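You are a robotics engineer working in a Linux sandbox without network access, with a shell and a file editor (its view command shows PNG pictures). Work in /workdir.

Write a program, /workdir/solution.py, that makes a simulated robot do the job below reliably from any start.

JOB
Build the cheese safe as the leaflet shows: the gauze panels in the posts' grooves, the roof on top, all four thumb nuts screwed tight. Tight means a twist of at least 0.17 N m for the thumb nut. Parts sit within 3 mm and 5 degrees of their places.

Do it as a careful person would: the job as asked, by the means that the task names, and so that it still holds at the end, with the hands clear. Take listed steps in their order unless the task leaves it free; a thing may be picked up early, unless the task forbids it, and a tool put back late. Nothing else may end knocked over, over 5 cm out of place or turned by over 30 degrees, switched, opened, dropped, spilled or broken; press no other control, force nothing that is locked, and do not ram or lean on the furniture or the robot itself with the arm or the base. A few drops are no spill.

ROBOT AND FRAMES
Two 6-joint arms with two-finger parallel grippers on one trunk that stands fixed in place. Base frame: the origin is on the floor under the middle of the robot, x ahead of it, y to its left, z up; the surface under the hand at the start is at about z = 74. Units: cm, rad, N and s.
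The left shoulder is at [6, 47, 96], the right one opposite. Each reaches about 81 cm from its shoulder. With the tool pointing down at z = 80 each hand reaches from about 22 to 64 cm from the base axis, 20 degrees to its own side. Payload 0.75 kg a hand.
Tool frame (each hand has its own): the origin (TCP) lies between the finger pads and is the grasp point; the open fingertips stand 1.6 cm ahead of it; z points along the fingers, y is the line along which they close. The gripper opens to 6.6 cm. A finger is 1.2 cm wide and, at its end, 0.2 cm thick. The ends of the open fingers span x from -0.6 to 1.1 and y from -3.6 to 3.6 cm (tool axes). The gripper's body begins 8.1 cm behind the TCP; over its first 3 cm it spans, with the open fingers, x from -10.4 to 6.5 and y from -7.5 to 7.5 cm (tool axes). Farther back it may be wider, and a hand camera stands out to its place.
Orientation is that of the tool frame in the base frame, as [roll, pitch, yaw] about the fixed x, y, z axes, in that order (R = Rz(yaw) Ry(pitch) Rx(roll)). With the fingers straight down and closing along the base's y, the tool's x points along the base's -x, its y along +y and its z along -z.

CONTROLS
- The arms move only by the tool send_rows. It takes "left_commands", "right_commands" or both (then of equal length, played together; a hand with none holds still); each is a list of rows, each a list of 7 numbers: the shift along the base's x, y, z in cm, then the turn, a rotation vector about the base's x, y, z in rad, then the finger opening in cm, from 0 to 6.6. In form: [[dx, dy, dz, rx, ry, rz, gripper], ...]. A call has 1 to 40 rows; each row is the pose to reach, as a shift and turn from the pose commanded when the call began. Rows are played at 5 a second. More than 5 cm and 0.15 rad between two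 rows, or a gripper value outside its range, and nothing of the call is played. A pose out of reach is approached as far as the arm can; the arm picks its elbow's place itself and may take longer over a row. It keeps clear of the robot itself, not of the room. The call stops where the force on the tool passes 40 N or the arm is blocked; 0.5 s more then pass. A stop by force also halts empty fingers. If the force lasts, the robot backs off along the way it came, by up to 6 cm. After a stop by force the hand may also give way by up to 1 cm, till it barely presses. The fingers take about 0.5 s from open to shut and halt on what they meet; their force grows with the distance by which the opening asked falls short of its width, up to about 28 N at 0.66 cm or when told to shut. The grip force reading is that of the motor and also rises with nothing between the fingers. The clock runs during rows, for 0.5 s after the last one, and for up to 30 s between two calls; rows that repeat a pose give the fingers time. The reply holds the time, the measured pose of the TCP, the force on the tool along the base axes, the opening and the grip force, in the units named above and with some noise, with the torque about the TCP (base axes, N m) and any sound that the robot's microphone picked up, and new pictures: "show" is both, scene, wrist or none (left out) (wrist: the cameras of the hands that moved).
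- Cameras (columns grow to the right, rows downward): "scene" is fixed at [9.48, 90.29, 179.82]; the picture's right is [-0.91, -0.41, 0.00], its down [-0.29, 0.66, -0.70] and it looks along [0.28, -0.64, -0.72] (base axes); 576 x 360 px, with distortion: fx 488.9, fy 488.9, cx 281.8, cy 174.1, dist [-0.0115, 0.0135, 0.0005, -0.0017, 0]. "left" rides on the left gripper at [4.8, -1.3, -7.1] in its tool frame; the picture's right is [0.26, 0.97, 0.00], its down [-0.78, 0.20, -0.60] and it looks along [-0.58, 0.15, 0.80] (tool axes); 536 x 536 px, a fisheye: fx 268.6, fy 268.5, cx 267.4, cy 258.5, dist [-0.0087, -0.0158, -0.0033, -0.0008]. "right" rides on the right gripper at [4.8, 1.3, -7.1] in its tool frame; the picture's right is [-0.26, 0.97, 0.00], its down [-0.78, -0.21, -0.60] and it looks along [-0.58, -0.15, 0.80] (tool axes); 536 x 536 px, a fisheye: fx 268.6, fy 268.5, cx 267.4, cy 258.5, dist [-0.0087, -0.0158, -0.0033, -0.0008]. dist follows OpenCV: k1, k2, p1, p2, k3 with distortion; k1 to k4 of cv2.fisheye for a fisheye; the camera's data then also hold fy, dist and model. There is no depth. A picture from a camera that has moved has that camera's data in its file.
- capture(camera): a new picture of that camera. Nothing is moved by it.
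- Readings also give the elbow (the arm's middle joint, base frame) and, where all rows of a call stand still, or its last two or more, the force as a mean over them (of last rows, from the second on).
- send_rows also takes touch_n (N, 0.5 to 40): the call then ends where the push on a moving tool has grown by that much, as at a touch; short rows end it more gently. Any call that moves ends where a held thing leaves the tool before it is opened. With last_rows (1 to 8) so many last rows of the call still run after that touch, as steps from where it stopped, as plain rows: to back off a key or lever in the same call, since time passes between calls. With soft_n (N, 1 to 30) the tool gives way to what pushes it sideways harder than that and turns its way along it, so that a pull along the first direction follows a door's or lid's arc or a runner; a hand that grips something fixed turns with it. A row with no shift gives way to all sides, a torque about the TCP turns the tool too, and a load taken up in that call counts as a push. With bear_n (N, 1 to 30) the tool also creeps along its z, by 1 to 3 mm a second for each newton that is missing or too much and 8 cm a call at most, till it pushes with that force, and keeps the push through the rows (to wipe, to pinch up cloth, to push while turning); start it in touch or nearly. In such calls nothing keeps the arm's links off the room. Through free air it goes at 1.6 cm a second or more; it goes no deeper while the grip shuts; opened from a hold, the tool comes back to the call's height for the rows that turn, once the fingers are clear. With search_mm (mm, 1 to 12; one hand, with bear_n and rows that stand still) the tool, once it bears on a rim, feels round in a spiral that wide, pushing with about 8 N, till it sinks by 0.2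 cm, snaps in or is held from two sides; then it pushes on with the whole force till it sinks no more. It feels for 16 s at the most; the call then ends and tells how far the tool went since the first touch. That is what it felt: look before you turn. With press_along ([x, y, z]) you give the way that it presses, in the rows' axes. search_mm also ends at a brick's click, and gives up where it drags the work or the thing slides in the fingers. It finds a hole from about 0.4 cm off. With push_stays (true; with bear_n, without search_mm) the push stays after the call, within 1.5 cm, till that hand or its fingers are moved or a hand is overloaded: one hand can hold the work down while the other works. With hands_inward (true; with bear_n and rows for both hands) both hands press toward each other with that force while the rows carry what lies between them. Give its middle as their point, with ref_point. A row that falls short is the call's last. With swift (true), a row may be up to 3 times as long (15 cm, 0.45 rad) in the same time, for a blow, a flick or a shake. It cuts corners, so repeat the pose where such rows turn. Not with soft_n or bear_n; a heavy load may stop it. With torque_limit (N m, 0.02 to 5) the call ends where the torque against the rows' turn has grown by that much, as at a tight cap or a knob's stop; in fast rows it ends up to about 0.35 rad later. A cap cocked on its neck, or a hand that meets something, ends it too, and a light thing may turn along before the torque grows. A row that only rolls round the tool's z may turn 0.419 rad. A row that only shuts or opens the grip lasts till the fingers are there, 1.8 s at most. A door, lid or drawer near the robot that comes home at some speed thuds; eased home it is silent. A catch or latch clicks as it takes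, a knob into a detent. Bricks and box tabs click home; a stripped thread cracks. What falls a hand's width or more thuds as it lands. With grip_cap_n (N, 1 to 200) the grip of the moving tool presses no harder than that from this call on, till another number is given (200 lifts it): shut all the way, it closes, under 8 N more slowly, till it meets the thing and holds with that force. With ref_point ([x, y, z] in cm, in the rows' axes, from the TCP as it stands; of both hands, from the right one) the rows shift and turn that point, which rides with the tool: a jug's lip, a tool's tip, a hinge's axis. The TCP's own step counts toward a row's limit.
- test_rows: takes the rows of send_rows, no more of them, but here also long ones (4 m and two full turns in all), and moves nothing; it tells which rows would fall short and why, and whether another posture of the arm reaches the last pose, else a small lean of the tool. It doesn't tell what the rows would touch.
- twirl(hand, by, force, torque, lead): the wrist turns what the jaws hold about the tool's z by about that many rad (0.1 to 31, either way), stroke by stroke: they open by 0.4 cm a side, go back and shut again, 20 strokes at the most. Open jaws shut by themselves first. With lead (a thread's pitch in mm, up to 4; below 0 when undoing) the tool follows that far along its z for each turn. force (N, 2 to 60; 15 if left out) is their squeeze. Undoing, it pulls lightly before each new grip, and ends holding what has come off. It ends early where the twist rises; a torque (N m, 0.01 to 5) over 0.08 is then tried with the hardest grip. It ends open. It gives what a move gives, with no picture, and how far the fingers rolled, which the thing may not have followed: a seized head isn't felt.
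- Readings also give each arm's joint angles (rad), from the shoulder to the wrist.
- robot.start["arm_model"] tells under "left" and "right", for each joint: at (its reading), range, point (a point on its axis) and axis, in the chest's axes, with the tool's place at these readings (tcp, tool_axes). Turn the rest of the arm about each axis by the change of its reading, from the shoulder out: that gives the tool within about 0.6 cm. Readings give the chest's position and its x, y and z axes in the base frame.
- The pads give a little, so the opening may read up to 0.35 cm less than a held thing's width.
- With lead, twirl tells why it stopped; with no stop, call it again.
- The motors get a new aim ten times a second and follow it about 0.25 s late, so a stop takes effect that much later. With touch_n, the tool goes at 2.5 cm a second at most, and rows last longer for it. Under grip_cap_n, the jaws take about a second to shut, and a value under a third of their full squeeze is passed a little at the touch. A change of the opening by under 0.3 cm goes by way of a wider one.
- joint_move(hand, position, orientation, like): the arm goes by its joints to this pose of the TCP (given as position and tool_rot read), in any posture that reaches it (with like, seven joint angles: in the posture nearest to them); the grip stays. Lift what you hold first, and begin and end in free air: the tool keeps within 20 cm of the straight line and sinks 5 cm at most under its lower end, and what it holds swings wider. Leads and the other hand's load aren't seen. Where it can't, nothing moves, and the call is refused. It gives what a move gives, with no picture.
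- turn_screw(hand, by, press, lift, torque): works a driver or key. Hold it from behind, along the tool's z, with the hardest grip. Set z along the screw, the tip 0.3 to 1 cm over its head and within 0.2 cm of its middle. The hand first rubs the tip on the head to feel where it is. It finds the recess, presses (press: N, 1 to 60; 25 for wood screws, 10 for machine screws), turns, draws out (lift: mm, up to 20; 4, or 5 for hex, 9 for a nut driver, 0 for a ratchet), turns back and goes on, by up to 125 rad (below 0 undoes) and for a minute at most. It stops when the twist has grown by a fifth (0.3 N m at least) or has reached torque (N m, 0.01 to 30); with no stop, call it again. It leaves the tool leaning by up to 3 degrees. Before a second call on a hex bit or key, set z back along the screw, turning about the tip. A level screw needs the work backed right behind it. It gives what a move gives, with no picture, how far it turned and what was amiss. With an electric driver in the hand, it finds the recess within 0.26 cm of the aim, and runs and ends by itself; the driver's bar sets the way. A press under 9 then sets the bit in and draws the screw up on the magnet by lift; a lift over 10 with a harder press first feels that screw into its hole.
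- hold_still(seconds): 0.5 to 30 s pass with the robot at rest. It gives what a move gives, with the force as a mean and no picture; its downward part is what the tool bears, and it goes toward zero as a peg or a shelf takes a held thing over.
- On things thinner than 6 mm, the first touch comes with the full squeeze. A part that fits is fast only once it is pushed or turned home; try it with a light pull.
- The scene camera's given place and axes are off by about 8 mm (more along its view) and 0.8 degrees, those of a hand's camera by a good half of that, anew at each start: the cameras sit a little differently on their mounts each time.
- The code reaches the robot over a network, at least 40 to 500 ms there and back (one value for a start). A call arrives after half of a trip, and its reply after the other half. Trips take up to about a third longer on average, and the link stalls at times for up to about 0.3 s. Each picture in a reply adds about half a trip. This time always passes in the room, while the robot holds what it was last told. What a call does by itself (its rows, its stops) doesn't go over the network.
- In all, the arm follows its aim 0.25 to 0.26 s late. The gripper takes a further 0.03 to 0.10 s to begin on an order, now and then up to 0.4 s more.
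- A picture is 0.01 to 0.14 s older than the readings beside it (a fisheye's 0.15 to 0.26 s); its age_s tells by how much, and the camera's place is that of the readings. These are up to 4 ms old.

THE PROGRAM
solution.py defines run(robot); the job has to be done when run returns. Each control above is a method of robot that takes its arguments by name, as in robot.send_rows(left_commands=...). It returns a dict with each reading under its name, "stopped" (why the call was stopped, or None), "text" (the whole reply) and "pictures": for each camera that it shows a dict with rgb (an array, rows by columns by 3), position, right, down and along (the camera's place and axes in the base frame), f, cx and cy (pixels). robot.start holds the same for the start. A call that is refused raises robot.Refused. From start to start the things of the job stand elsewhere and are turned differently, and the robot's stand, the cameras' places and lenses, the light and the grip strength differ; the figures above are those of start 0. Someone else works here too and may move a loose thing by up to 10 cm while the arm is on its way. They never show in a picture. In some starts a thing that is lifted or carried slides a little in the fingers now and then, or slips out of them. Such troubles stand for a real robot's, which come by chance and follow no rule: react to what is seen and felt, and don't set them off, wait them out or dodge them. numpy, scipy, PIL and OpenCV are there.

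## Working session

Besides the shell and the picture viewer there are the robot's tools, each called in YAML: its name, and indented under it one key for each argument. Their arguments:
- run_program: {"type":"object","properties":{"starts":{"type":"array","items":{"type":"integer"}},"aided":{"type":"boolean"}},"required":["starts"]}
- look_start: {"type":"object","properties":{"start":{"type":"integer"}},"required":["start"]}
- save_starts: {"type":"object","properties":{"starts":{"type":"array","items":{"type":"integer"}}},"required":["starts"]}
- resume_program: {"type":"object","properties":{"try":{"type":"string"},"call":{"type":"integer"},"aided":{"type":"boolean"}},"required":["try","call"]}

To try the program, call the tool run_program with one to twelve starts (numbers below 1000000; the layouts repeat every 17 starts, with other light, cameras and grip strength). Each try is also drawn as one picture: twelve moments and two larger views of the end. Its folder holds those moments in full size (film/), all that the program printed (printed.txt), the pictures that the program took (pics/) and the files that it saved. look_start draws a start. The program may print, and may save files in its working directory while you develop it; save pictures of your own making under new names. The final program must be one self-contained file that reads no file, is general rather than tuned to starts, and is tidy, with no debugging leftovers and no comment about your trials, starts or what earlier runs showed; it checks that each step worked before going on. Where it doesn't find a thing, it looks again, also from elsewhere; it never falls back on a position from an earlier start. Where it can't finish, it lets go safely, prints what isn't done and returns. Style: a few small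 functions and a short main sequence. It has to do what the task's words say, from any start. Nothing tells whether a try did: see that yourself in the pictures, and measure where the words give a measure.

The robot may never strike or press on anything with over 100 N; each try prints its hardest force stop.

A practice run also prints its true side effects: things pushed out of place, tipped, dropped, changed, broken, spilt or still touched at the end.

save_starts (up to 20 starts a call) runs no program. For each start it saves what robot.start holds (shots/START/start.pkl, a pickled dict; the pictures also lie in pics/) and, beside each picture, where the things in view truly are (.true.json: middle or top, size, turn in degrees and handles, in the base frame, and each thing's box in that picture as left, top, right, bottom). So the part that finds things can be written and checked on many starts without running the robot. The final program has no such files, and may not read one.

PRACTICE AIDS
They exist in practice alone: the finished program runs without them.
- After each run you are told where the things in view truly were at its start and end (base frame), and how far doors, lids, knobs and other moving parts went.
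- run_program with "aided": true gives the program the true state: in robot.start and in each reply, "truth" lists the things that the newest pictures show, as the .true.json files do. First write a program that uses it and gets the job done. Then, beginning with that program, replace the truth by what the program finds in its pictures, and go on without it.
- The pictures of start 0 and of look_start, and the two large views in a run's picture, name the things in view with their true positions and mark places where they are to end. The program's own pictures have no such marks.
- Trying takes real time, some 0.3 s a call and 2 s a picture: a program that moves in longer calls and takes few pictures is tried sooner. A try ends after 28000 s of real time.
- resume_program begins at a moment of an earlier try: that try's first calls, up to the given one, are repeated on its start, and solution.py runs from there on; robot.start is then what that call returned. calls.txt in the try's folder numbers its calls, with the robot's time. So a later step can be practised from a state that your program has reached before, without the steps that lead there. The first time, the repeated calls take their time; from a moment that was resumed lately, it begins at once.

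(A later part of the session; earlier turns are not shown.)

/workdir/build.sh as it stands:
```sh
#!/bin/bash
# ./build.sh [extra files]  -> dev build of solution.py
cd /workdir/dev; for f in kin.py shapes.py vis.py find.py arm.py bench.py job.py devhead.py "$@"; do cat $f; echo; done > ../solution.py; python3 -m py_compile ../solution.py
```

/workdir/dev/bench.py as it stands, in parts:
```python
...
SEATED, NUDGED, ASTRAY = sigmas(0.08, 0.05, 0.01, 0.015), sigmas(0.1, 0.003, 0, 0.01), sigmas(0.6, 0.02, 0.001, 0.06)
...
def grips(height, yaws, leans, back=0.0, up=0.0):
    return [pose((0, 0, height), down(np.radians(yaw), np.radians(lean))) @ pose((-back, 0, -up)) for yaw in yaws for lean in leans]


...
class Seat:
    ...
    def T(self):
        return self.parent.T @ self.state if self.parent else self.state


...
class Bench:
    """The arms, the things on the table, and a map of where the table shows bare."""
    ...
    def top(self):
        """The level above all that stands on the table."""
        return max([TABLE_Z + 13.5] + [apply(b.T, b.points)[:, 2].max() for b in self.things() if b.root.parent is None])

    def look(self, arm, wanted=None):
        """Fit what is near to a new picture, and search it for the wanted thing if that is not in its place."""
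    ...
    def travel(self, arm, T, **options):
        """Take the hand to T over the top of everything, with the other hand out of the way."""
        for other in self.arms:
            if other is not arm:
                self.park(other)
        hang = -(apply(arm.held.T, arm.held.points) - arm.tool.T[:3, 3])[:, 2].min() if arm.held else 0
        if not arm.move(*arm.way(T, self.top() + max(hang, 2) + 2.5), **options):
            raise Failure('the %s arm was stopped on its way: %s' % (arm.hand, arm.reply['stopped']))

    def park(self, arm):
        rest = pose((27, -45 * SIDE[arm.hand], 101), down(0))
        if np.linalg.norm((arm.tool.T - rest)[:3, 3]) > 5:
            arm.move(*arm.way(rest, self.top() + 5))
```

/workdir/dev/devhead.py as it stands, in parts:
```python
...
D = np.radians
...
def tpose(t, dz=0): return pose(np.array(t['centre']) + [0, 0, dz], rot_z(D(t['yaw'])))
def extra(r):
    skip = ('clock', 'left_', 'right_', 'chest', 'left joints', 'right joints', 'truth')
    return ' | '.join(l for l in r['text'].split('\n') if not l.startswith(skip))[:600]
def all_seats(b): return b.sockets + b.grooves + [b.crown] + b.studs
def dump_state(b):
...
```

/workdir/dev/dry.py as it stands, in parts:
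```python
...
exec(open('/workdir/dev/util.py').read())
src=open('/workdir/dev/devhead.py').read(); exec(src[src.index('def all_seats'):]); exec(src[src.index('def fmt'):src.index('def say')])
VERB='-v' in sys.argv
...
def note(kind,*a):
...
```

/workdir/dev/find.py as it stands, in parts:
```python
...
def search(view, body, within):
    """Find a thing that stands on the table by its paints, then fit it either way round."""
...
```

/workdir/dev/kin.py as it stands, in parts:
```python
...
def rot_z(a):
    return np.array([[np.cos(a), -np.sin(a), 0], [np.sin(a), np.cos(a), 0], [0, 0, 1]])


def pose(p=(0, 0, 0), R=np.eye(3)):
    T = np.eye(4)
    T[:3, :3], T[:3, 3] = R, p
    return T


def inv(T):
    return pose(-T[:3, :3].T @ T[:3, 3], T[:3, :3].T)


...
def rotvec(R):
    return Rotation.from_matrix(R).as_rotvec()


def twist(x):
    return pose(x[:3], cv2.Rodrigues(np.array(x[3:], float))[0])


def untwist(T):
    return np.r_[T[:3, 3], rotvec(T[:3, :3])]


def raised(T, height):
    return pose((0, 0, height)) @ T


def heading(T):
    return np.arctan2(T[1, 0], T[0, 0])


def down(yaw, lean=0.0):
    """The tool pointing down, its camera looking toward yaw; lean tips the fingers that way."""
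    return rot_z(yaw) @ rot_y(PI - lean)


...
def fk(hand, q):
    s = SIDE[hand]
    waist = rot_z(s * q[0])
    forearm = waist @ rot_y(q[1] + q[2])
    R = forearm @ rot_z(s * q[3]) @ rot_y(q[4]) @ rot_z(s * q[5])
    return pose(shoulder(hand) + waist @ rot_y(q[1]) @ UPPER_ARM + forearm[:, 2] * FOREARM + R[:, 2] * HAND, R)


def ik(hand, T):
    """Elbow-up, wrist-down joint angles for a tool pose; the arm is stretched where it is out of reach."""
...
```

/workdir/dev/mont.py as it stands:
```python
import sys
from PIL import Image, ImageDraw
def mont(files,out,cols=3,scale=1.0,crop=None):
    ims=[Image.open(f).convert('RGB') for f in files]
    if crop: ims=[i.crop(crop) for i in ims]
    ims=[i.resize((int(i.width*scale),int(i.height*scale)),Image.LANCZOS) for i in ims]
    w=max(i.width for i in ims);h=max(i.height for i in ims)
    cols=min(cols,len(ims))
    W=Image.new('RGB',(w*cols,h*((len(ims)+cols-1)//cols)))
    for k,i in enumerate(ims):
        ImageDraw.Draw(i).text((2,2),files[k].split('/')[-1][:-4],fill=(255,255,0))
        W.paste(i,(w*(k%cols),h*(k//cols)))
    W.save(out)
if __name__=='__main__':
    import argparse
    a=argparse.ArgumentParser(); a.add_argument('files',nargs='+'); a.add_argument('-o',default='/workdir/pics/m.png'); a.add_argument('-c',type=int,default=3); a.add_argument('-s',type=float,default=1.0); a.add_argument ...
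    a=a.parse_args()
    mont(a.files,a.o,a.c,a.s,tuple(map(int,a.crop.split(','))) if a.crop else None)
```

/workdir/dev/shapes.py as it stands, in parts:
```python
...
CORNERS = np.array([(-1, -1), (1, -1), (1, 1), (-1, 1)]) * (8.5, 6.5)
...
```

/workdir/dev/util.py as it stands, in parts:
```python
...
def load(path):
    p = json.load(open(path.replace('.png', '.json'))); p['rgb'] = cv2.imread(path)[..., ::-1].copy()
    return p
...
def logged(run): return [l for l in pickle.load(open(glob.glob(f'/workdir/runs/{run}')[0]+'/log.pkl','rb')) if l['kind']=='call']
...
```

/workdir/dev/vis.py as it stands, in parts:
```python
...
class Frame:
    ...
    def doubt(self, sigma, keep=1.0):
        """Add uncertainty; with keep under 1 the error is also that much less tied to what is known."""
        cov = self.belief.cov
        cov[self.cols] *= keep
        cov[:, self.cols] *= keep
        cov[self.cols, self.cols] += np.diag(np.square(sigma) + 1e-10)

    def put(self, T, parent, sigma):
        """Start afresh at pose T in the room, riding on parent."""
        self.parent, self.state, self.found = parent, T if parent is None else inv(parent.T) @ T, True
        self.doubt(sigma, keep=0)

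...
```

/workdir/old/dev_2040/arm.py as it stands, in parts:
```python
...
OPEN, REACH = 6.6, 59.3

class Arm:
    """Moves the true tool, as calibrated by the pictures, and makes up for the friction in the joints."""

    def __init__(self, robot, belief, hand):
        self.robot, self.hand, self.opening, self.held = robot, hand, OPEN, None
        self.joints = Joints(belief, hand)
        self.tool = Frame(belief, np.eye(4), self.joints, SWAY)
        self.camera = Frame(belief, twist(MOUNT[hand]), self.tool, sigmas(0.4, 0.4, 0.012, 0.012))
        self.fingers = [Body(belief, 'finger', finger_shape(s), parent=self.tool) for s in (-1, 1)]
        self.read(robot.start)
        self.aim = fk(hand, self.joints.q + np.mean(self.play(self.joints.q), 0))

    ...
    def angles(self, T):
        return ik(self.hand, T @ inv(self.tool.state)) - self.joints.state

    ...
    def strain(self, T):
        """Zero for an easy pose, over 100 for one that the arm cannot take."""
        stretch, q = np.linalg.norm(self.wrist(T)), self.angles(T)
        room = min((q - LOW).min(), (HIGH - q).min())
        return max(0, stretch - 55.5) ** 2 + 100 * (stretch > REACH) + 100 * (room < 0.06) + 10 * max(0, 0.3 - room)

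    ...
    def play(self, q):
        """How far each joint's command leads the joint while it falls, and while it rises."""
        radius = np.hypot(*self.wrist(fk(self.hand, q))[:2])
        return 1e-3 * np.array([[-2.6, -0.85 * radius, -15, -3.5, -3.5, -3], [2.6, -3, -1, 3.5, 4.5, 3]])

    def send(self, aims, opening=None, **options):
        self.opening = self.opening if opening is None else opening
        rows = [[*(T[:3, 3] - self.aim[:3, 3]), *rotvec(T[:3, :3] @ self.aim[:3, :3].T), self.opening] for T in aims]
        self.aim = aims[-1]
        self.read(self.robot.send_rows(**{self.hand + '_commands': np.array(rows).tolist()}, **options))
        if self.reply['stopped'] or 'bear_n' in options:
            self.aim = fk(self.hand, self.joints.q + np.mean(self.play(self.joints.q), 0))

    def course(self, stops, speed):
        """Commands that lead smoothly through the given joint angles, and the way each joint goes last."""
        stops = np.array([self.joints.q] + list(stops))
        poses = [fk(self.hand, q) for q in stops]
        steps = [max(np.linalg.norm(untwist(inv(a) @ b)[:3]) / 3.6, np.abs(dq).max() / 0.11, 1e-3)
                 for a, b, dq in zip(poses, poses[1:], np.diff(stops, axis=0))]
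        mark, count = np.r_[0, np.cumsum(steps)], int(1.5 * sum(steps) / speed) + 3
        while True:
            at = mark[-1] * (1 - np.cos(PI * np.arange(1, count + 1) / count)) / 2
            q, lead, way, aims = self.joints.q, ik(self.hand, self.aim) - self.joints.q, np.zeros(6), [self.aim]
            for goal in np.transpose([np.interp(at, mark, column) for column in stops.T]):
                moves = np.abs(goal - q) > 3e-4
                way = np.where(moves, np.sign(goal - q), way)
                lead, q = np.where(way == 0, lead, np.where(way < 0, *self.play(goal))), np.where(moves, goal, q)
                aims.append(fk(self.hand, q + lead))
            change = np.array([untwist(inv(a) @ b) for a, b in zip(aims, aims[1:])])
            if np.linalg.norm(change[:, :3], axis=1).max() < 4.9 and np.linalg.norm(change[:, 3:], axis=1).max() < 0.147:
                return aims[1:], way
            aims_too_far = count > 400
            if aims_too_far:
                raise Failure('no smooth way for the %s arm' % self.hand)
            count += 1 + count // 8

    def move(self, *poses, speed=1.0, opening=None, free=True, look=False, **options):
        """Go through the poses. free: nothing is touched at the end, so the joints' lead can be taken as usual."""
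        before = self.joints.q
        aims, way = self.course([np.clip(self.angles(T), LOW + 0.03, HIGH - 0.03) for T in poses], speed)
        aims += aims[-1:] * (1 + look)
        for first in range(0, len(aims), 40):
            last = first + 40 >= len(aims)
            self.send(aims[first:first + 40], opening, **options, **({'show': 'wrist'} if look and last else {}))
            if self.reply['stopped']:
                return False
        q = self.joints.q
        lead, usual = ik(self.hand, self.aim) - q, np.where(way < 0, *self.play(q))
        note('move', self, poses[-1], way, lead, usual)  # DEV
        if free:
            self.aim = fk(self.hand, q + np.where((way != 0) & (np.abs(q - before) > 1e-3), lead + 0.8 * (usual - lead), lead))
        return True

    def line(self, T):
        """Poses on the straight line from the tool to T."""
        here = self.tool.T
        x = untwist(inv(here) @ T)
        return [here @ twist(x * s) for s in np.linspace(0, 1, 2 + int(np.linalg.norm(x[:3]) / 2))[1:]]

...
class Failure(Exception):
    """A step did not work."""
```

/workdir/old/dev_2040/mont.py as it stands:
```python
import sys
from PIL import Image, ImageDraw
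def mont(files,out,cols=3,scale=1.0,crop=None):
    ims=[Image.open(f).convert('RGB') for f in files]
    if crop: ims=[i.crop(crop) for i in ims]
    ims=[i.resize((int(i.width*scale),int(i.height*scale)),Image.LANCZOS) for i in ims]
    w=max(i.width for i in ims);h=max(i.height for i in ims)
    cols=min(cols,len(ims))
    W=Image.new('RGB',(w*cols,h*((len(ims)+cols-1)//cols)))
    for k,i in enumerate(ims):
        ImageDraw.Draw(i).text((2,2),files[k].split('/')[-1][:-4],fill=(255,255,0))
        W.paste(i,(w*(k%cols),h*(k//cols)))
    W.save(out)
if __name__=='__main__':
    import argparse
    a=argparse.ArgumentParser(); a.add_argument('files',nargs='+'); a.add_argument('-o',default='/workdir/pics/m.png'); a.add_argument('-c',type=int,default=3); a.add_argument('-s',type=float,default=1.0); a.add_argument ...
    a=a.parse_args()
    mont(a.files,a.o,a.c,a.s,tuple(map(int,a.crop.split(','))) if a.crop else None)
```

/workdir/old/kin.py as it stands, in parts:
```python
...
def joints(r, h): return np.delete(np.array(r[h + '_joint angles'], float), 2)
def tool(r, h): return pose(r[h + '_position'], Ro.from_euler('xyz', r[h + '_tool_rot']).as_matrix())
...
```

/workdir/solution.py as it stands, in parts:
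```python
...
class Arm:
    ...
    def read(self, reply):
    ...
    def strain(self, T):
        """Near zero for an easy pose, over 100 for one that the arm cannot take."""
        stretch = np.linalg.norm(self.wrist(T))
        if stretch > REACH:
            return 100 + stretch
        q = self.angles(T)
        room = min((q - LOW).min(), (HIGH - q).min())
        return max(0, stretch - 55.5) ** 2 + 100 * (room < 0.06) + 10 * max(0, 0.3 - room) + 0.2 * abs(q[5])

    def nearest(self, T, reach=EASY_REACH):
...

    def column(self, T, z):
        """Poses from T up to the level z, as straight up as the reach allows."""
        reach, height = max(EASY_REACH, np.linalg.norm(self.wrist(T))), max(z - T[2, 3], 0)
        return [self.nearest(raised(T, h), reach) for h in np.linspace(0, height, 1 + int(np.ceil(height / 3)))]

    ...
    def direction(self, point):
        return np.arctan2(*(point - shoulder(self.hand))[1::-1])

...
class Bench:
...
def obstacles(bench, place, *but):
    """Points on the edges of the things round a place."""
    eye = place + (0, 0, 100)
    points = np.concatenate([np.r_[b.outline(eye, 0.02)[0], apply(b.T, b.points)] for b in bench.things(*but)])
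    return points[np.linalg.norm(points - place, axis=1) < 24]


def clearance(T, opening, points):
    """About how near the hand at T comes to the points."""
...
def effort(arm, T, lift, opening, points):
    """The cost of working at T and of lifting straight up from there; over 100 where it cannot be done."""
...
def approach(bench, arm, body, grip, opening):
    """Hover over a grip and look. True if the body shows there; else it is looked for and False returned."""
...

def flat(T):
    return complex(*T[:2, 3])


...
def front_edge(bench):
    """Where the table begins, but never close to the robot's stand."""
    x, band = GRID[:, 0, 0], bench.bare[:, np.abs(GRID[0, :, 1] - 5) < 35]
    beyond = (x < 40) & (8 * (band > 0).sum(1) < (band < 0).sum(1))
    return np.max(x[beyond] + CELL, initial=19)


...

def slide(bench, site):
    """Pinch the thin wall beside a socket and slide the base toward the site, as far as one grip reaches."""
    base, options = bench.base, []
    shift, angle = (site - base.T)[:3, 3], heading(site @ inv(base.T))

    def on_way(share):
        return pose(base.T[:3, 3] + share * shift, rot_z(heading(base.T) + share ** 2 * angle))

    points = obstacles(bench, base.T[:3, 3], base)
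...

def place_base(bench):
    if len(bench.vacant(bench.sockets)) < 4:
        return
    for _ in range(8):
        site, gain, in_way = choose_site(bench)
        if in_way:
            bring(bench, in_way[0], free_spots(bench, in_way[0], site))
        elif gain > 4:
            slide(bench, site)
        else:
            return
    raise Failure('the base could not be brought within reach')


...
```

```bash
cd /workdir && cat runs/014_start52/trace.txt; ls runs/014_start52; python3 - <<'EOF'
exec(open('/workdir/dev/util.py').read())
for i,c in enumerate(logged('014*')):
    r=c['reply']; print(i+1,r['clock'],round(c['real'],1),[(k,len(v)) for k,v in c['kw'].items() if 'comm' in k],r['right_position'],r['right_contact_force'],r['right_wrist_torque'],r['right_finger_gap'],np.array(r['right_joint angles']))
EOF
```

```text
c2 t6   view l fing 0.95 
c2 t6   search base 0.82 [0.99 0.94]
c2 t6   search post holder 0.70 [0.59 0.46]
c2 t6   view l fing 0.95 (base:0.99/243) LOST() LOST() (post holder:0.60/98 post:0.33/72 post:0.51/71 post:0.49/55 post:0.59/58) (nut:0.97/37) LOST() LOST() LOST()
c3 t12   view l fing 0.94 (base:0.54/26) (post holder:0.90/107 post:0.64/59 post:0.59/63 post:0.71/93 post:0.79/98)
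c3 t12   view l fing 0.94 (base:0.54/26) LOST() LOST() (post holder:0.90/107 post:0.64/59 post:0.59/63 post:0.71/93 post:0.79/98) (nut:0.97/37) LOST() LOST() LOST()
c4 t18   view l fing 0.92 (base:0.94/223) (post holder:0.67/99 post:0.38/82 post:0.47/73 post:0.39/23 post:0.61/69)
c4 t18   search panel holder 0.50 [0.63 0.38]
c4 t18   view l fing 0.92 (base:0.94/223) (panel holder:0.79/126 panel:0.30/121 panel:0.36/154 panel:0.38/96 panel:0.22/59) LOST() (post holder:0.67/99 post:0.38/82 post:0.47/73 post:0.39/23 post:0.61/69) (nut:0.97/37) (nut:0.82/28) (nut:0.70/33) LOST()
c6 t29   view r fing 0.87 (base:0.87/268) (nut:0.61/36)
c6 t29   search roof 0.94 [0.98 0.93]
c6 t29   view r fing 0.87 (base:0.87/268) (panel holder:1.00/39 panel:0.47/19) (roof:0.98/205) () (nut:0.97/37) (nut:0.61/36) (nut:0.70/33) (nut:0.82/38)
c7 t34   view r fing 0.98 LOST() (roof:0.98/85) LOST() (nut:0.83/36)
c7 t34   view r fing 0.98 () () (roof:0.98/85) () (nut:0.97/37) () (nut:0.83/36) (nut:0.82/38)
c8 t40   view r fing 0.93 (roof:1.00/206) (nut:0.85/33)
c8 t40   view r fing 0.93 (base:0.99/199) (panel holder:0.72/69 panel:0.36/44 panel:0.50/56 panel:0.44/52 panel:0.48/65) (roof:1.00/206) (post holder:0.95/43 post:0.35/26 post:0.40/20 post:0.43/21 post:0.59/41) (nut:0.97/37) () (nut:0.83/36) (nut:0.85/33)
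c8 t40 site [31.42+6.48j] [72.08] 9.39 568.87 edge 19.00 [0. 0. 0. 0.] [0. 0. 0. 0.]
c8 t40 slide 0.09 1.00 right [-8.24  8.02  0.77]
c9 t47   view r fing 0.85 (base:0.92/472) (post holder:0.98/49 post:1.00/4 post:0.20/5 post:0.93/14) LOST() LOST()
c10 t50 in [-0.00 0.14 0.05|-0 4 -1]
c11 t52 gap 1.34
c12 t55 slid [-0.23 -1.48 0.06|-3 -2 -69] [10.8, 17.3, -5.3]
c14 t60   view r fing 0.97 (base:0.84/287) (panel holder:0.98/52 panel:1.00/8 panel:0.72/86 panel:0.80/105) (roof:0.81/37)
c14 t60 site [31.33+6.41j] [69.71] 9.09 29.82 edge 19.00 [0. 0. 0. 0.] [0. 0. 0. 0.]
c14 t60 slide 0.05 1.00 right [-8.24  8.02  0.77]
c15 t64   view r fing 0.86 (base:0.86/459) (panel holder:0.94/36 panel:0.63/67) LOST()
c16 t66 in [0.33 1.55 -4.89|-8 -0 -35]
calls.txt
film
film.png
log.pkl
pics
printed.txt
solution.py
trace.txt
v002.jpg
v003.jpg
v004.jpg
v006.jpg
v007.jpg
v008.jpg
v009.jpg
v014.jpg
v015.jpg
1 3.9 4.8 [('right_commands', 16)] [27.09, -45.05, 100.71] [11.1, 2.4, 3.7] [-0.06, 0.13, -0.01] 6.62 [ 0.099 -0.473  0.     2.203 -0.009  1.415  0.094]
2 6.3 3.7 [('left_commands', 8)] [27.06, -45.07, 100.68] [9.3, 2.5, 3.0] [-0.04, 0.12, 0.0] 6.62 [ 0.099 -0.473  0.     2.204 -0.009  1.415  0.094]
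3 11.5 7.1 [('left_commands', 10)] [27.03, -45.08, 100.64] [8.0, 2.0, 1.3] [-0.09, 0.06, -0.04] 6.62 [ 0.098 -0.475  0.     2.206 -0.009  1.415  0.094]
4 18.2 8.4 [('left_commands', 20)] [26.99, -45.1, 100.63] [5.4, 1.0, -0.6] [-0.03, 0.08, -0.03] 6.62 [ 0.098 -0.476  0.     2.208 -0.009  1.415  0.094]
5 25.2 6.2 [('left_commands', 18)] [26.97, -45.11, 100.63] [5.2, 1.1, 0.1] [-0.05, 0.02, 0.0] 6.62 [ 0.098 -0.478  0.     2.208 -0.007  1.415  0.094]
6 28.9 6.6 [('right_commands', 15)] [37.92, -14.01, 105.03] [-13.1, -15.1, -9.3] [0.33, -0.18, 0.06] 6.62 [0.801 0.36  0.    1.112 0.002 1.674 0.454]
7 33.6 6.1 [('right_commands', 10)] [51.58, -20.02, 104.12] [-17.0, -10.7, -6.7] [-0.13, 0.33, 0.02] 6.62 [ 0.593  0.49   0.     0.953 -0.157  1.51   0.705]
8 39.9 8.8 [('right_commands', 21)] [37.9, -41.87, 104.26] [12.1, 3.6, 3.9] [0.03, 0.01, -0.02] 6.62 [ 0.197 -0.12   0.     1.766 -0.061  1.492 -1.602]
9 46.9 8.1 [('right_commands', 21)] [25.13, 2.0, 81.85] [2.6, 3.4, 5.7] [-0.37, 0.23, 0.02] 2.5 [1.192 0.756 0.    1.223 0.017 1.155 0.218]
10 50.3 3.1 [('right_commands', 9)] [24.98, 2.14, 76.99] [3.4, 5.2, 4.0] [-0.45, 0.06, 0.04] 2.5 [1.196 0.843 0.    1.236 0.023 1.059 0.218]
11 51.7 2.0 [('right_commands', 2)] [25.03, 2.11, 76.94] [6.5, 12.1, 10.2] [-0.59, 0.01, 0.08] 1.34 [1.192 0.843 0.    1.239 0.026 1.056 0.213]
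12 54.9 4.9 [('right_commands', 12)] [22.22, 1.34, 76.95] [10.8, 17.3, -5.3] [-0.38, 0.28, -0.39] 1.53 [ 1.241  0.789  0.     1.346  0.019  1.002 -0.016]
13 56.3 2.4 [('right_commands', 2)] [21.82, 1.46, 77.0] [7.2, 13.0, -6.3] [-0.28, 0.13, 0.0] 2.47 [ 1.248  0.785  0.     1.347  0.023  0.998 -0.044]
14 59.9 5.1 [('right_commands', 14)] [21.37, 1.68, 96.55] [-0.7, -3.2, -7.6] [0.36, -0.16, 0.0] 2.52 [ 1.257  0.543  0.     1.098  0.023  1.477 -0.065]
15 64.5 6.4 [('right_commands', 10)] [21.34, 1.88, 82.33] [1.3, 3.8, 5.5] [-0.39, 0.04, 0.09] 2.52 [1.257 0.702 0.    1.311 0.028 1.121 0.119]
16 66.5 2.5 [('right_commands', 10)] [20.83, 1.98, 81.93] [2.5, 5.0, 4.8] [-0.38, 0.22, -0.02] 2.52 [1.267 0.703 0.    1.319 0.028 1.107 0.122]
```

```bash
cd /workdir && python3 - <<'EOF'
exec(open('/workdir/dev/util.py').read())
src=open('/workdir/dev/devhead.py').read(); exec(src[src.index('def extra'):src.index('def all_seats')])
C=logged('014*')
for i in (11,14,15):
    c=C[i]; print(i+1,extra(c['reply'])); print(np.array(c['kw']['right_commands']))
print(C[15]['reply']['text'])
EOF
python3 dev/mont.py runs/014_start52/v009.jpg runs/014_start52/v015.jpg -c 2
```

```text
12 
[[-0.062  0.41   0.26   0.004 -0.001  0.001  0.   ]
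 [-0.551  0.643  0.258  0.003 -0.004  0.008  0.   ]
 [-1.341  1.266  2.098  0.036 -0.017  0.046  0.   ]
 [-2.08   1.213  2.071  0.036 -0.018  0.095  0.   ]
 [-2.55   1.026  2.041  0.036 -0.019  0.144  0.   ]
 [-2.902  0.793  2.01   0.036 -0.021  0.193  0.   ]
 [-3.192  0.534  1.979  0.036 -0.023  0.242  0.   ]
 [-3.359  0.251  1.949  0.036 -0.024  0.291  0.   ]
 [-3.467  0.045  1.928  0.036 -0.026  0.326  0.   ]
 [-3.532 -0.081  1.916  0.035 -0.026  0.347  0.   ]
 [-3.546 -0.125  1.911  0.035 -0.027  0.354  0.   ]
 [-3.546 -0.125  1.911  0.035 -0.027  0.354  0.   ]]
15 
[[ -0.582   0.166  -2.678  -0.042   0.013  -0.      2.5  ]
 [ -0.345   0.1    -3.753  -0.047   0.016  -0.055   2.5  ]
 [  0.054  -0.012  -5.546  -0.055   0.022  -0.146   2.5  ]
 [  0.16    0.002  -8.683  -0.057   0.033  -0.199   2.5  ]
 [  0.185   0.034 -12.234  -0.057   0.033  -0.201   2.5  ]
 [  0.204   0.055 -14.771  -0.057   0.032  -0.202   2.5  ]
 [  0.215   0.066 -16.293  -0.057   0.032  -0.203   2.5  ]
 [  0.216   0.06  -16.8    -0.057   0.032  -0.203   2.5  ]
 [  0.216   0.06  -16.8    -0.057   0.032  -0.203   2.5  ]
 [  0.216   0.06  -16.8    -0.057   0.032  -0.203   2.5  ]]
16 right hand out of reach, approached as far as the arm can: row 3 (row 3: the arm would meet the robot's body; short by 0.8 cm and 0.0 rad)
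[[-0.866  0.3   -0.083  0.    -0.     0.02   2.5  ]
 [-0.659  0.232 -0.489 -0.002 -0.006  0.019  2.5  ]
 [-0.478  0.166 -1.161 -0.002 -0.007  0.014  2.5  ]
 [-0.227  0.067 -2.1   -0.003 -0.009  0.007  2.5  ]
 [ 0.027 -0.024 -3.04  -0.004 -0.011 -0.001  2.5  ]
 [ 0.216 -0.098 -3.989 -0.005 -0.012 -0.006  2.5  ]
 [ 0.221 -0.091 -4.687 -0.005 -0.012 -0.006  2.5  ]
 [ 0.223 -0.091 -5.107 -0.005 -0.012 -0.006  2.5  ]
 [ 0.226 -0.083 -5.24  -0.004 -0.012 -0.006  2.5  ]
 [ 0.226 -0.083 -5.24  -0.004 -0.012 -0.006  2.5  ]]
clock: 66.5
left_position: [26.88, 44.42, 101.13]
left_tool_rot: [-3.11, 0.009, -3.114]
left_contact_force: [2.3, 0.2, 0.4]
left_wrist_torque: [-0.03, 0.03, -0.03]
left_finger_gap: 6.59
left_grip_force: 0.0
left_joint angles: [0.094, -0.49, 0.0, 2.201, 0.031, 1.421, 0.117]
left_elbow: [-3.02, 47.86, 125.22]
right_position: [20.83, 1.98, 81.93]
right_tool_rot: [3.115, 0.008, -2.009]
right_contact_force: [2.5, 5.0, 4.8]
right_wrist_torque: [-0.38, 0.22, -0.02]
right_finger_gap: 2.52
right_grip_force: 0.1
right_joint angles: [1.267, 0.703, 0.0, 1.319, 0.028, 1.107, 0.122]
right_elbow: [13.29, -24.06, 115.04]
right hand out of reach, approached as far as the arm can: row 3 (row 3: the arm would meet the robot's body; short by 0.8 cm and 0.0 rad)
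right joints allow a turn about the tool's z of: [2.793, -3.142]
chest position: [0.01, 0.01, 96.01]
chest axes: [[1.0, 0.0, 0.0], [0.0, 1.0, 0.0], [0.0, 0.0, 1.0]]
```

View /workdir/pics/m.png

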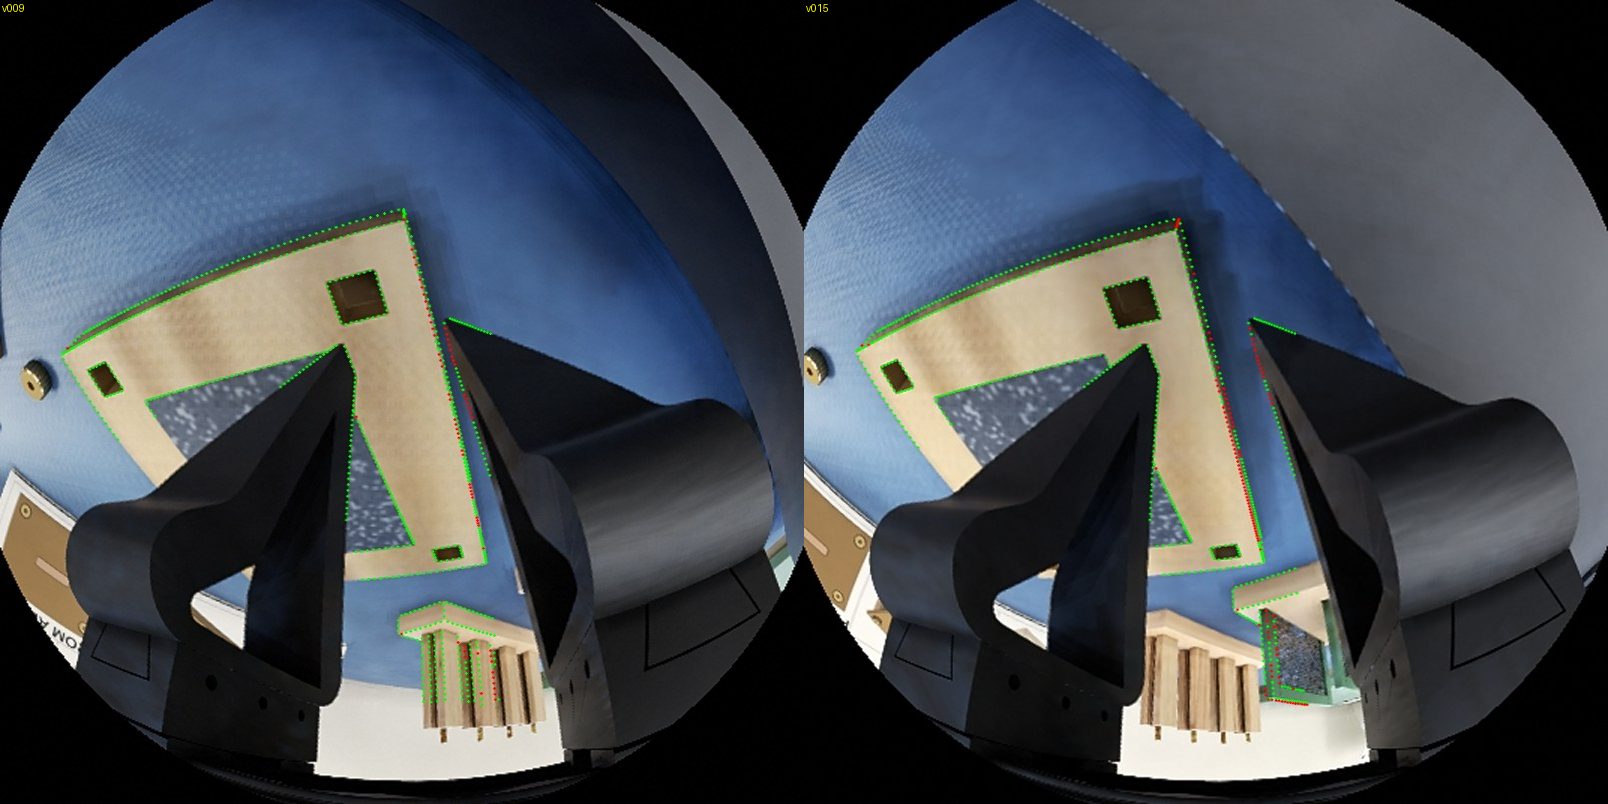

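```bash
cd /workdir && cat > dev/exp11.py <<'EOF'
import re
def main(robot):
    b=Bench(robot); L,R=b.arms; b.park(R); b.park(L)
    first=True
    for A,y in ((L,2),(L,14),(R,2)):
      for z in (76,80,86,96):
        out=[]
        for yaw in (-135,-90,-45,0,45,90,135):
            poses=[]
            az=A.direction(np.array([22,y,z]))
            for s in (.5,1): poses.append(pose((32,y,z+20*(1-s)),down(az+s*D(yaw))))
            xs=list(range(30,11,-1))
            poses+=[pose((x,y,z),down(az+D(yaw))) for x in xs]
            rows=[[*(T[:3,3]-A.aim[:3,3]),*rotvec(T[:3,:3]@A.aim[:3,:3].T),3.] for T in poses]
            r=robot.robot.test_rows(**{A.hand+'_commands':np.array(rows).tolist()})
            t=extra(r)
            if first: print(t, list(r.keys())); first=False
            m=re.search(r'rows? (\d+)',t)
            out.append('%d:%s'%(round(np.degrees(az)+yaw),(xs[int(m.group(1))-3] if int(m.group(1))>2 else 'r'+m.group(1)) if m else '-'))
        print(A.hand,y,z,' '.join(out))
EOF
./build.sh exp11.py
```

```text
(no output)
```

run_program:
  starts: [52]
  aided: true

```text
start 52: the program ran to its end; ended at 27 s after 86 calls; force stops 0; side effects: none; picture: runs/015_start52/film.png
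truly, at the start (base frame, cm): cheese safe base middle [36.6, 3.5, 75.0], turned -128.0 degrees; corner post middle [51.5, 40.9, 81.0], turned -98.0 degrees; corner post middle [50.7, 35.5, 81.0], turned -98.0 degrees; corner post middle [49.9, 30.0, 81.0], turned -98.0 degrees; corner post middle [49.1, 24.6, 81.0], turned -98.0 degrees; short gauze panel middle [23.8, 34.9, 79.3], turned -101.0 degrees; long gauze panel middle [28.5, 34.0, 79.3], turned -101.0 degrees; short gauze panel middle [33.2, 33.1, 79.3], turned -101.0 degrees; long gauze panel middle [37.9, 32.2, 79.3], turned -101.0 degrees; cheese safe roof middle [37.0, -29.9, 75.9], turned -80.0 degrees; thumb nut middle [31.8, -50.8, 74.6], turned 3.0 degrees; thumb nut middle [42.4, -13.5, 74.6], turned 29.0 degrees; thumb nut middle [54.0, 0.6, 74.6], turned -80.0 degrees; thumb nut middle [53.9, -21.3, 74.6], turned -25.0 degrees; panel holder middle [30.9, 33.6, 75.1], turned -101.0 degrees; post holder middle [50.3, 32.8, 75.0], turned -98.0 degrees
truly, at the end (base frame, cm): cheese safe base middle [36.6, 3.5, 75.0], turned -128.0 degrees; corner post middle [51.5, 40.9, 81.0], turned -98.0 degrees; corner post middle [50.7, 35.5, 81.0], turned -98.0 degrees; corner post middle [49.9, 30.0, 81.0], turned -98.0 degrees; corner post middle [49.1, 24.6, 81.0], turned -98.0 degrees; short gauze panel middle [23.8, 34.9, 79.3], turned -101.0 degrees; long gauze panel middle [28.5, 34.0, 79.3], turned -101.0 degrees; short gauze panel middle [33.2, 33.1, 79.3], turned -101.0 degrees; long gauze panel middle [37.9, 32.2, 79.3], turned -101.0 degrees; cheese safe roof middle [37.0, -29.9, 75.9], turned -80.0 degrees; thumb nut middle [31.8, -50.8, 74.6], turned 3.0 degrees; thumb nut middle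 [42.4, -13.5, 74.6], turned 29.0 degrees; thumb nut middle [54.0, 0.6, 74.6], turned -80.0 degrees; thumb nut middle [53.9, -21.3, 74.6], turned -25.0 degrees; panel holder middle [30.9, 33.6, 75.1], turned -101.0 degrees; post holder middle [50.3, 32.8, 75.0], turned -98.0 degrees
left hand would fall short: row 2, 3, 4, 5, 6, 7, 8, 9, 10, 11, 12, 13, 14, 15, 16, 17, 18, 19, 20, 21 (row 2: joint 6 at its end (1 is at the shoulder); short by 1.3 cm and 0.681 rad; no clear posture reaches the last pose from here) ['stopped', 'text', 'left hand would fall short', 'truth', 'pictures']
left 2 76 -205:r2 -160:22 -115:25 -70:24 -25:23 20:22 65:24
left 2 80 -205:r2 -160:21 -115:23 -70:23 -25:21 20:21 65:23
left 2 86 -205:r2 -160:- -115:- -70:- -25:- 20:- 65:-
left 2 96 -205:r2 -160:- -115:- -70:- -25:- 20:- 65:-
left 14 76 -199:r2 -154:22 -109:25 -64:24 -19:23 26:22 71:25
left 14 80 -199:r2 -154:21 -109:23 -64:23 -19:21 26:21 71:23
left 14 86 -199:r2 -154:- -109:- -64:- -19:- 26:- 71:-
left 14 96 -199:r2 -154:- -109:- -64:- -19:- 26:- 71:-
right 2 76 -63:24 -18:22 27:23 72:25 117:25 162:21 207:r2
right 2 80 -63:23 -18:21 27:21 72:23 117:23 162:21 207:r2
right 2 86 -63:- -18:- 27:- 72:- 117:- 162:- 207:r2
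right 2 96 -63:r1 -18:r1 27:r1 72:r1 117:r1 162:r1 207:r1
calls 2 clock 7 real 55 in calls 6
```

```bash
cd /workdir && cat > dev/exp11.py <<'EOF'
import re
def main(robot):
    b=Bench(robot); L,R=b.arms; b.park(R); b.park(L); A=L; y=10; res=[]
    for z,lean,op in ((76,0,4),(76,30,4),(79,0,4),(82,0,4),(83.5,0,2.2),(83.5,20,2.2),(84.6,0,4)):
        out=[]
        for yaw in range(-210,100,30):
            poses=[pose((34,y,z+20*(1-s)),down(D(-55+s*(yaw+55)),D(lean))) for s in (.5,1)]
            xs=list(np.arange(31,13,-.5))
            poses+=[pose((x,y,z),down(D(yaw),D(lean))) for x in xs]
            rows=[[*(T[:3,3]-A.aim[:3,3]),*rotvec(T[:3,:3]@A.aim[:3,:3].T),op] for T in poses]
            t=extra(robot.robot.test_rows(**{A.hand+'_commands':np.array(rows).tolist()}))
            m=re.search(r'rows? (\d+)',t)
            v=(xs[int(m.group(1))-3] if int(m.group(1))>2 and 'body' in t else np.nan) if m else 0
            out.append('%d:%.1f'%(yaw,v)); res.append((z,lean,op,yaw,v))
        print(z,lean,' '.join(out))
    pickle.dump(res,open('res.pkl','wb'))
EOF
./build.sh exp11.py
```

```text
(no output)
```

run_program:
  starts: [52]
  aided: true

```text
start 52: the program ran to its end; ended at 26 s after 79 calls; force stops 0; side effects: none; picture: runs/016_start52/film.png
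truly, at the start (base frame, cm): cheese safe base middle [36.6, 3.5, 75.0], turned -128.0 degrees; corner post middle [51.5, 40.9, 81.0], turned -98.0 degrees; corner post middle [50.7, 35.5, 81.0], turned -98.0 degrees; corner post middle [49.9, 30.0, 81.0], turned -98.0 degrees; corner post middle [49.1, 24.6, 81.0], turned -98.0 degrees; short gauze panel middle [23.8, 34.9, 79.3], turned -101.0 degrees; long gauze panel middle [28.5, 34.0, 79.3], turned -101.0 degrees; short gauze panel middle [33.2, 33.1, 79.3], turned -101.0 degrees; long gauze panel middle [37.9, 32.2, 79.3], turned -101.0 degrees; cheese safe roof middle [37.0, -29.9, 75.9], turned -80.0 degrees; thumb nut middle [31.8, -50.8, 74.6], turned 3.0 degrees; thumb nut middle [42.4, -13.5, 74.6], turned 29.0 degrees; thumb nut middle [54.0, 0.6, 74.6], turned -80.0 degrees; thumb nut middle [53.9, -21.3, 74.6], turned -25.0 degrees; panel holder middle [30.9, 33.6, 75.1], turned -101.0 degrees; post holder middle [50.3, 32.8, 75.0], turned -98.0 degrees
truly, at the end (base frame, cm): cheese safe base middle [36.6, 3.5, 75.0], turned -128.0 degrees; corner post middle [51.5, 40.9, 81.0], turned -98.0 degrees; corner post middle [50.7, 35.5, 81.0], turned -98.0 degrees; corner post middle [49.9, 30.0, 81.0], turned -98.0 degrees; corner post middle [49.1, 24.6, 81.0], turned -98.0 degrees; short gauze panel middle [23.8, 34.9, 79.3], turned -101.0 degrees; long gauze panel middle [28.5, 34.0, 79.3], turned -101.0 degrees; short gauze panel middle [33.2, 33.1, 79.3], turned -101.0 degrees; long gauze panel middle [37.9, 32.2, 79.3], turned -101.0 degrees; cheese safe roof middle [37.0, -29.9, 75.9], turned -80.0 degrees; thumb nut middle [31.8, -50.8, 74.6], turned 3.0 degrees; thumb nut middle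 [42.4, -13.5, 74.6], turned 29.0 degrees; thumb nut middle [54.0, 0.6, 74.6], turned -80.0 degrees; thumb nut middle [53.9, -21.3, 74.6], turned -25.0 degrees; panel holder middle [30.9, 33.6, 75.1], turned -101.0 degrees; post holder middle [50.3, 32.8, 75.0], turned -98.0 degrees
76 0 -210:nan -180:20.0 -150:22.5 -120:24.5 -90:25.0 -60:24.5 -30:23.0 0:23.0 30:22.5 60:24.5 90:25.0
76 30 -210:nan -180:17.5 -150:20.0 -120:22.5 -90:25.0 -60:nan -30:26.5 0:27.0 30:26.5 60:27.0 90:25.0
79 0 -210:nan -180:19.5 -150:22.5 -120:23.5 -90:23.0 -60:23.5 -30:22.5 0:20.0 30:22.5 60:23.5 90:23.0
82 0 -210:nan -180:18.5 -150:21.0 -120:22.0 -90:22.0 -60:22.0 -30:21.0 0:19.0 30:21.0 60:22.0 90:22.0
83.5 0 -210:nan -180:18.0 -150:20.0 -120:21.5 -90:21.5 -60:21.5 -30:20.5 0:18.5 30:20.5 60:21.5 90:21.5
83.5 20 -210:nan -180:18.0 -150:20.0 -120:21.0 -90:21.5 -60:21.5 -30:20.5 0:18.5 30:20.5 60:22.0 90:21.5
84.6 0 -210:nan -180:17.5 -150:19.5 -120:20.5 -90:21.0 -60:21.0 -30:20.0 0:18.0 30:20.0 60:21.0 90:21.0
calls 2 clock 7 real 73 in calls 6
```

```bash
cd /workdir && python3 - <<'EOF'
exec(open('/workdir/dev/util.py').read())
res=[r for r in pickle.load(open('runs/016_start52/res.pkl','rb')) if r[-1]>0]
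for X,Z in ((16.5,84.5),(17,84.5),(17,85),(17.5,84),(17.5,85),(17,86)):
    pts=np.array([(x,y,Z) for y in np.arange(-10,30,1.) for x in (X,X-3)]); out=[]
    for z,lean,op,yaw,v in res:
        m=next((x for x in np.arange(33,10,-.25) if clearance(pose((x,10,z),down(D(yaw),D(lean))),op,pts)<.3),0)
        out.append(m-v)
    out=np.array(out); print(X,Z,out.min(),out.mean().round(1),out.max())
    if (X,Z)==(17.5,85):
        for key in dict.fromkeys(r[:2] for r in res): print('   ',key,[float(o) for o,r in zip(out,res) if r[:2]==key])
EOF
```

```text
16.5 84.5 -3.0 -0.5 7.0
17 84.5 -2.5 0.0 7.5
17 85 -2.25 0.2 7.5
17.5 84 -2.25 0.1 8.0
17.5 85 -1.75 0.7 8.0
    (76, 0) [8.0, 7.75, 4.75, 0.25, 3.0, 4.0, 1.75, 4.5, 3.0, 0.25]
    (76, 30) [-0.25, 0.75, 1.5, 1.0, 6.0, 4.0, 6.0, 3.5, 1.0]
    (79, 0) [0.5, -0.5, -0.5, -0.25, 0.5, 2.75, 4.75, 2.75, 0.5, -0.25]
    (82, 0) [0.5, -0.5, -0.5, -0.5, -0.5, -0.25, 0.25, -0.25, -0.5, -0.5]
    (83.5, 0) [0.5, -0.75, -1.75, -1.75, -1.25, -0.75, 0.5, -0.75, -1.25, -1.75]
    (83.5, 20) [0.0, -1.25, -1.5, -1.5, -1.0, 0.25, 1.25, 0.25, -1.5, -1.5]
    (84.6, 0) [0.75, 0.0, -0.5, -0.75, -1.0, -0.25, 0.5, -0.25, -1.0, -0.75]
17 86 -1.75 0.7 7.5
```

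```bash
cd /workdir && python3 - <<'EOF'
s=open('dev/arm.py').read()
s=s.replace('''        return max(0, stretch - 55.5) ** 2 + 100 * (room < 0.06) + 10 * max(0, 0.3 - room) + 0.2 * abs(q[5])
''','''        stand = (T[2, 3] < 86.5) * (19.8 + 3.2 * abs(T[0, 1]) + 7 * T[0, 2] + 0.5 * (85 - T[2, 3]) - T[0, 3])
        return max(0, stretch - 55.5) ** 2 + 6 * max(0, stand) ** 2 + 100 * (room < 0.06) + 10 * max(0, 0.3 - room) + 0.2 * abs(q[5])
''')
s=s.replace('"""Near zero for an easy pose, over 100 for one that the arm cannot take."""','"""Near zero for an easy pose; over 100 for one past the reach or a joint\'s end, or too near the robot\'s stand."""')
s=s.replace('''        if self.reply['stopped'] or 'bear_n' in options:
''','''        self.stopped = self.reply['stopped'] or ('out of reach' if 'out of reach' in self.reply['text'] else None)
        if self.stopped or 'bear_n' in options:
''')
s=s.replace("self.robot, self.hand, self.opening, self.held = robot, hand, OPEN, None","self.robot, self.hand, self.opening, self.held, self.stopped = robot, hand, OPEN, None, None")
s=s.replace("            if self.reply['stopped']:\n                return False","            if self.stopped:\n                return False")
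a=s.index("    def course"); b=s.index("    def move")
s=s[:a]+'''    def course(self, stops, speed):
        """Commands that lead smoothly through the given joint angles, and the way each joint goes last."""
        stops = np.array([self.joints.q] + list(stops))
        poses = [fk(self.hand, q) for q in stops]
        mark = np.cumsum([0] + [row_length(a, b) for a, b in zip(poses, poses[1:])])
        count = int(1.25 * mark[-1] / speed) + 4
        pace = np.minimum(np.minimum(np.arange(count), np.arange(count)[::-1]) + 0.5, 3.5)
        q, lead, way, aims = self.joints.q, ik(self.hand, self.aim) - self.joints.q, np.zeros(6), [self.aim]
        for goal in np.transpose([np.interp(np.cumsum(pace) / pace.sum(), mark / mark[-1], column) for column in stops.T]):
            moves = np.abs(goal - q) > 3e-4
            way = np.where(moves, np.sign(goal - q), way)
            lead, q = np.where(way == 0, lead, np.where(way < 0, *self.play(goal))), np.where(moves, goal, q)
            aim = fk(self.hand, q + lead)
            aims += between(aims[-1], aim, int(row_length(aims[-1], aim)) + 1)
        return aims[1:], way

'''+s[b:]
a=s.index("    def line"); b=s.index("    def column")
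s=s[:a]+'''    def line(self, T):
        """Poses on the straight line from the tool to T."""
        return between(self.tool.T, T, 1 + int(2.5 * row_length(self.tool.T, T)))

'''+s[b:]
s=s.replace('''class Arm:
''','''def row_length(a, b):
    """The step between two poses, as a share of the longest row."""
    step = untwist(inv(a) @ b)
    return max(np.linalg.norm(step[:3]) / 4.8, np.linalg.norm(step[3:]) / 0.146, 1e-4)


def between(a, b, count):
    return [a @ twist(untwist(inv(a) @ b) * (k + 1) / count) for k in range(count)]


class Arm:
''')
open('dev/arm.py','w').write(s)
s=open('dev/bench.py').read()
s=s.replace("arm.reply['stopped']))","arm.stopped))")
open('dev/bench.py','w').write(s)
s=open('dev/job.py').read()
s=s.replace("initial=19","initial=21")
a=s.index("def slide"); b=s.index("def place_base")
s=s[:a]+'''def on_way(start, end, share):
    """A pose on the base's way: it moves off first and turns later."""
    return pose(start[:3, 3] + share * (end - start)[:3, 3], rot_z(heading(start) + share ** 2 * heading(end @ inv(start))))


def wall_grip(bench, site):
    """The arm and the grip on the thin wall beside a socket that get the base farthest on its way, and how far."""
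    shares, options = np.linspace(0, 1, 5), []
    stops, points = [on_way(bench.base.T, site, share) for share in shares], obstacles(bench, bench.base.T[:3, 3], bench.base)
    for corner, out in ((corner, np.sign(corner) * axis) for corner in CORNERS for axis in np.eye(2)):
        for grip in grips(0, np.degrees(np.arctan2(out[1], out[0])) + np.array([-90, 90]), (0, 10), back=0.26, up=0.77):
            grip = pose(np.r_[corner + 1.52 * out, 0]) @ grip
            for arm in bench.arms:
                costs = np.maximum.accumulate([effort(arm, T @ grip, 1.5, WALL_OPENING, points) for T in stops])[1:]
                costs += 100 * np.cumsum(np.abs(np.diff([arm.angles(T @ grip)[5] for T in stops])) > 2)
                options += [(cost + 80 * (1 - share), arm, grip, T) for cost, share, T in zip(costs, shares[1:], stops[1:])]
    cost, arm, grip, end = min(options, key=lambda option: option[0])
    note('say', 'slide', cost, np.linalg.norm(end - site), arm.hand, grip[:3, 3])  # DEV
    if cost > 100:
        raise Failure('the base cannot be reached')
    return arm, grip, end


def slide(bench, site):
    """Pinch the base at a socket and slide it toward the site."""
    base = bench.base
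    arm, grip, end = wall_grip(bench, site)
    if not approach(bench, arm, base, grip, WALL_OPENING):
        return
    arm.move(*arm.line(raised(base.T @ grip, 1.5)), base.T @ grip, speed=0.3, free=False)
    note('say', 'in', untwist(inv(base.T @ grip) @ arm.tool.T))  # DEV
    if (arm.tool.T - base.T @ grip)[2, 3] < 0.35:
        arm.grip(0)
        goal = raised(arm.tool.T, 0.15)
        for _ in range(3):
            start, hold = base.T, inv(base.T) @ arm.tool.T
            poses = [on_way(start, end, share) @ inv(start) @ goal for share in np.linspace(0.1, 1, 10)]
            if np.linalg.norm(untwist(inv(start) @ end) * (1, 1, 0, 0, 0, 10)) < 0.7 or arm.strain(poses[-1]) > 100:
                break
            goal = poses[-1]
            arm.move(*poses, speed=0.5, free=False, look=True)
            T = arm.tool.T @ inv(hold)
            base.put(pose(np.r_[T[:2, 3], start[2, 3]], rot_z(heading(T))), None, ASTRAY)
            bench.look(arm, base)
            note('say', 'slid', untwist(inv(end) @ T), untwist(inv(end) @ base.T), arm.gap, arm.reply[arm.hand + '_contact_force'])  # DEV
        arm.move(arm.tool.T, free=False)
        arm.grip(WALL_OPENING)
        base.doubt(ASTRAY)
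    arm.move(*arm.line(raised(arm.tool.T, 1.5)), *arm.column(raised(arm.tool.T, 1.5), bench.top() + 8), speed=0.6, look=True)
    bench.look(arm, base)


'''+s[b:]
s=s.replace("def flat(T):","WALL_OPENING = 2.5\n\n\ndef flat(T):")
open('dev/job.py','w').write(s)
EOF
grep -n "def move" -A18 dev/arm.py
```

```text
98:    def move(self, *poses, speed=1.0, opening=None, free=True, look=False, **options):
99-        """Go through the poses. free: nothing is touched at the end, so the joints' lead can be taken as usual."""
100-        before = self.joints.q
101-        aims, way = self.course([np.clip(self.angles(T), LOW + 0.03, HIGH - 0.03) for T in poses], speed)
102-        aims += aims[-1:] * (1 + look)
103-        for first in range(0, len(aims), 40):
104-            last = first + 40 >= len(aims)
105-            self.send(aims[first:first + 40], opening, **options, **({'show': 'wrist'} if look and last else {}))
106-            if self.stopped:
107-                return False
108-        q = self.joints.q
109-        lead, usual = ik(self.hand, self.aim) - q, np.where(way < 0, *self.play(q))
110-        note('move', self, poses[-1], way, lead, usual)  # DEV
111-        if free:
112-            self.aim = fk(self.hand, q + np.where((way != 0) & (np.abs(q - before) > 1e-3), lead + 0.8 * (usual - lead), lead))
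113-        return True
114-
115-    def line(self, T):
116-        """Poses on the straight line from the tool to T."""
```

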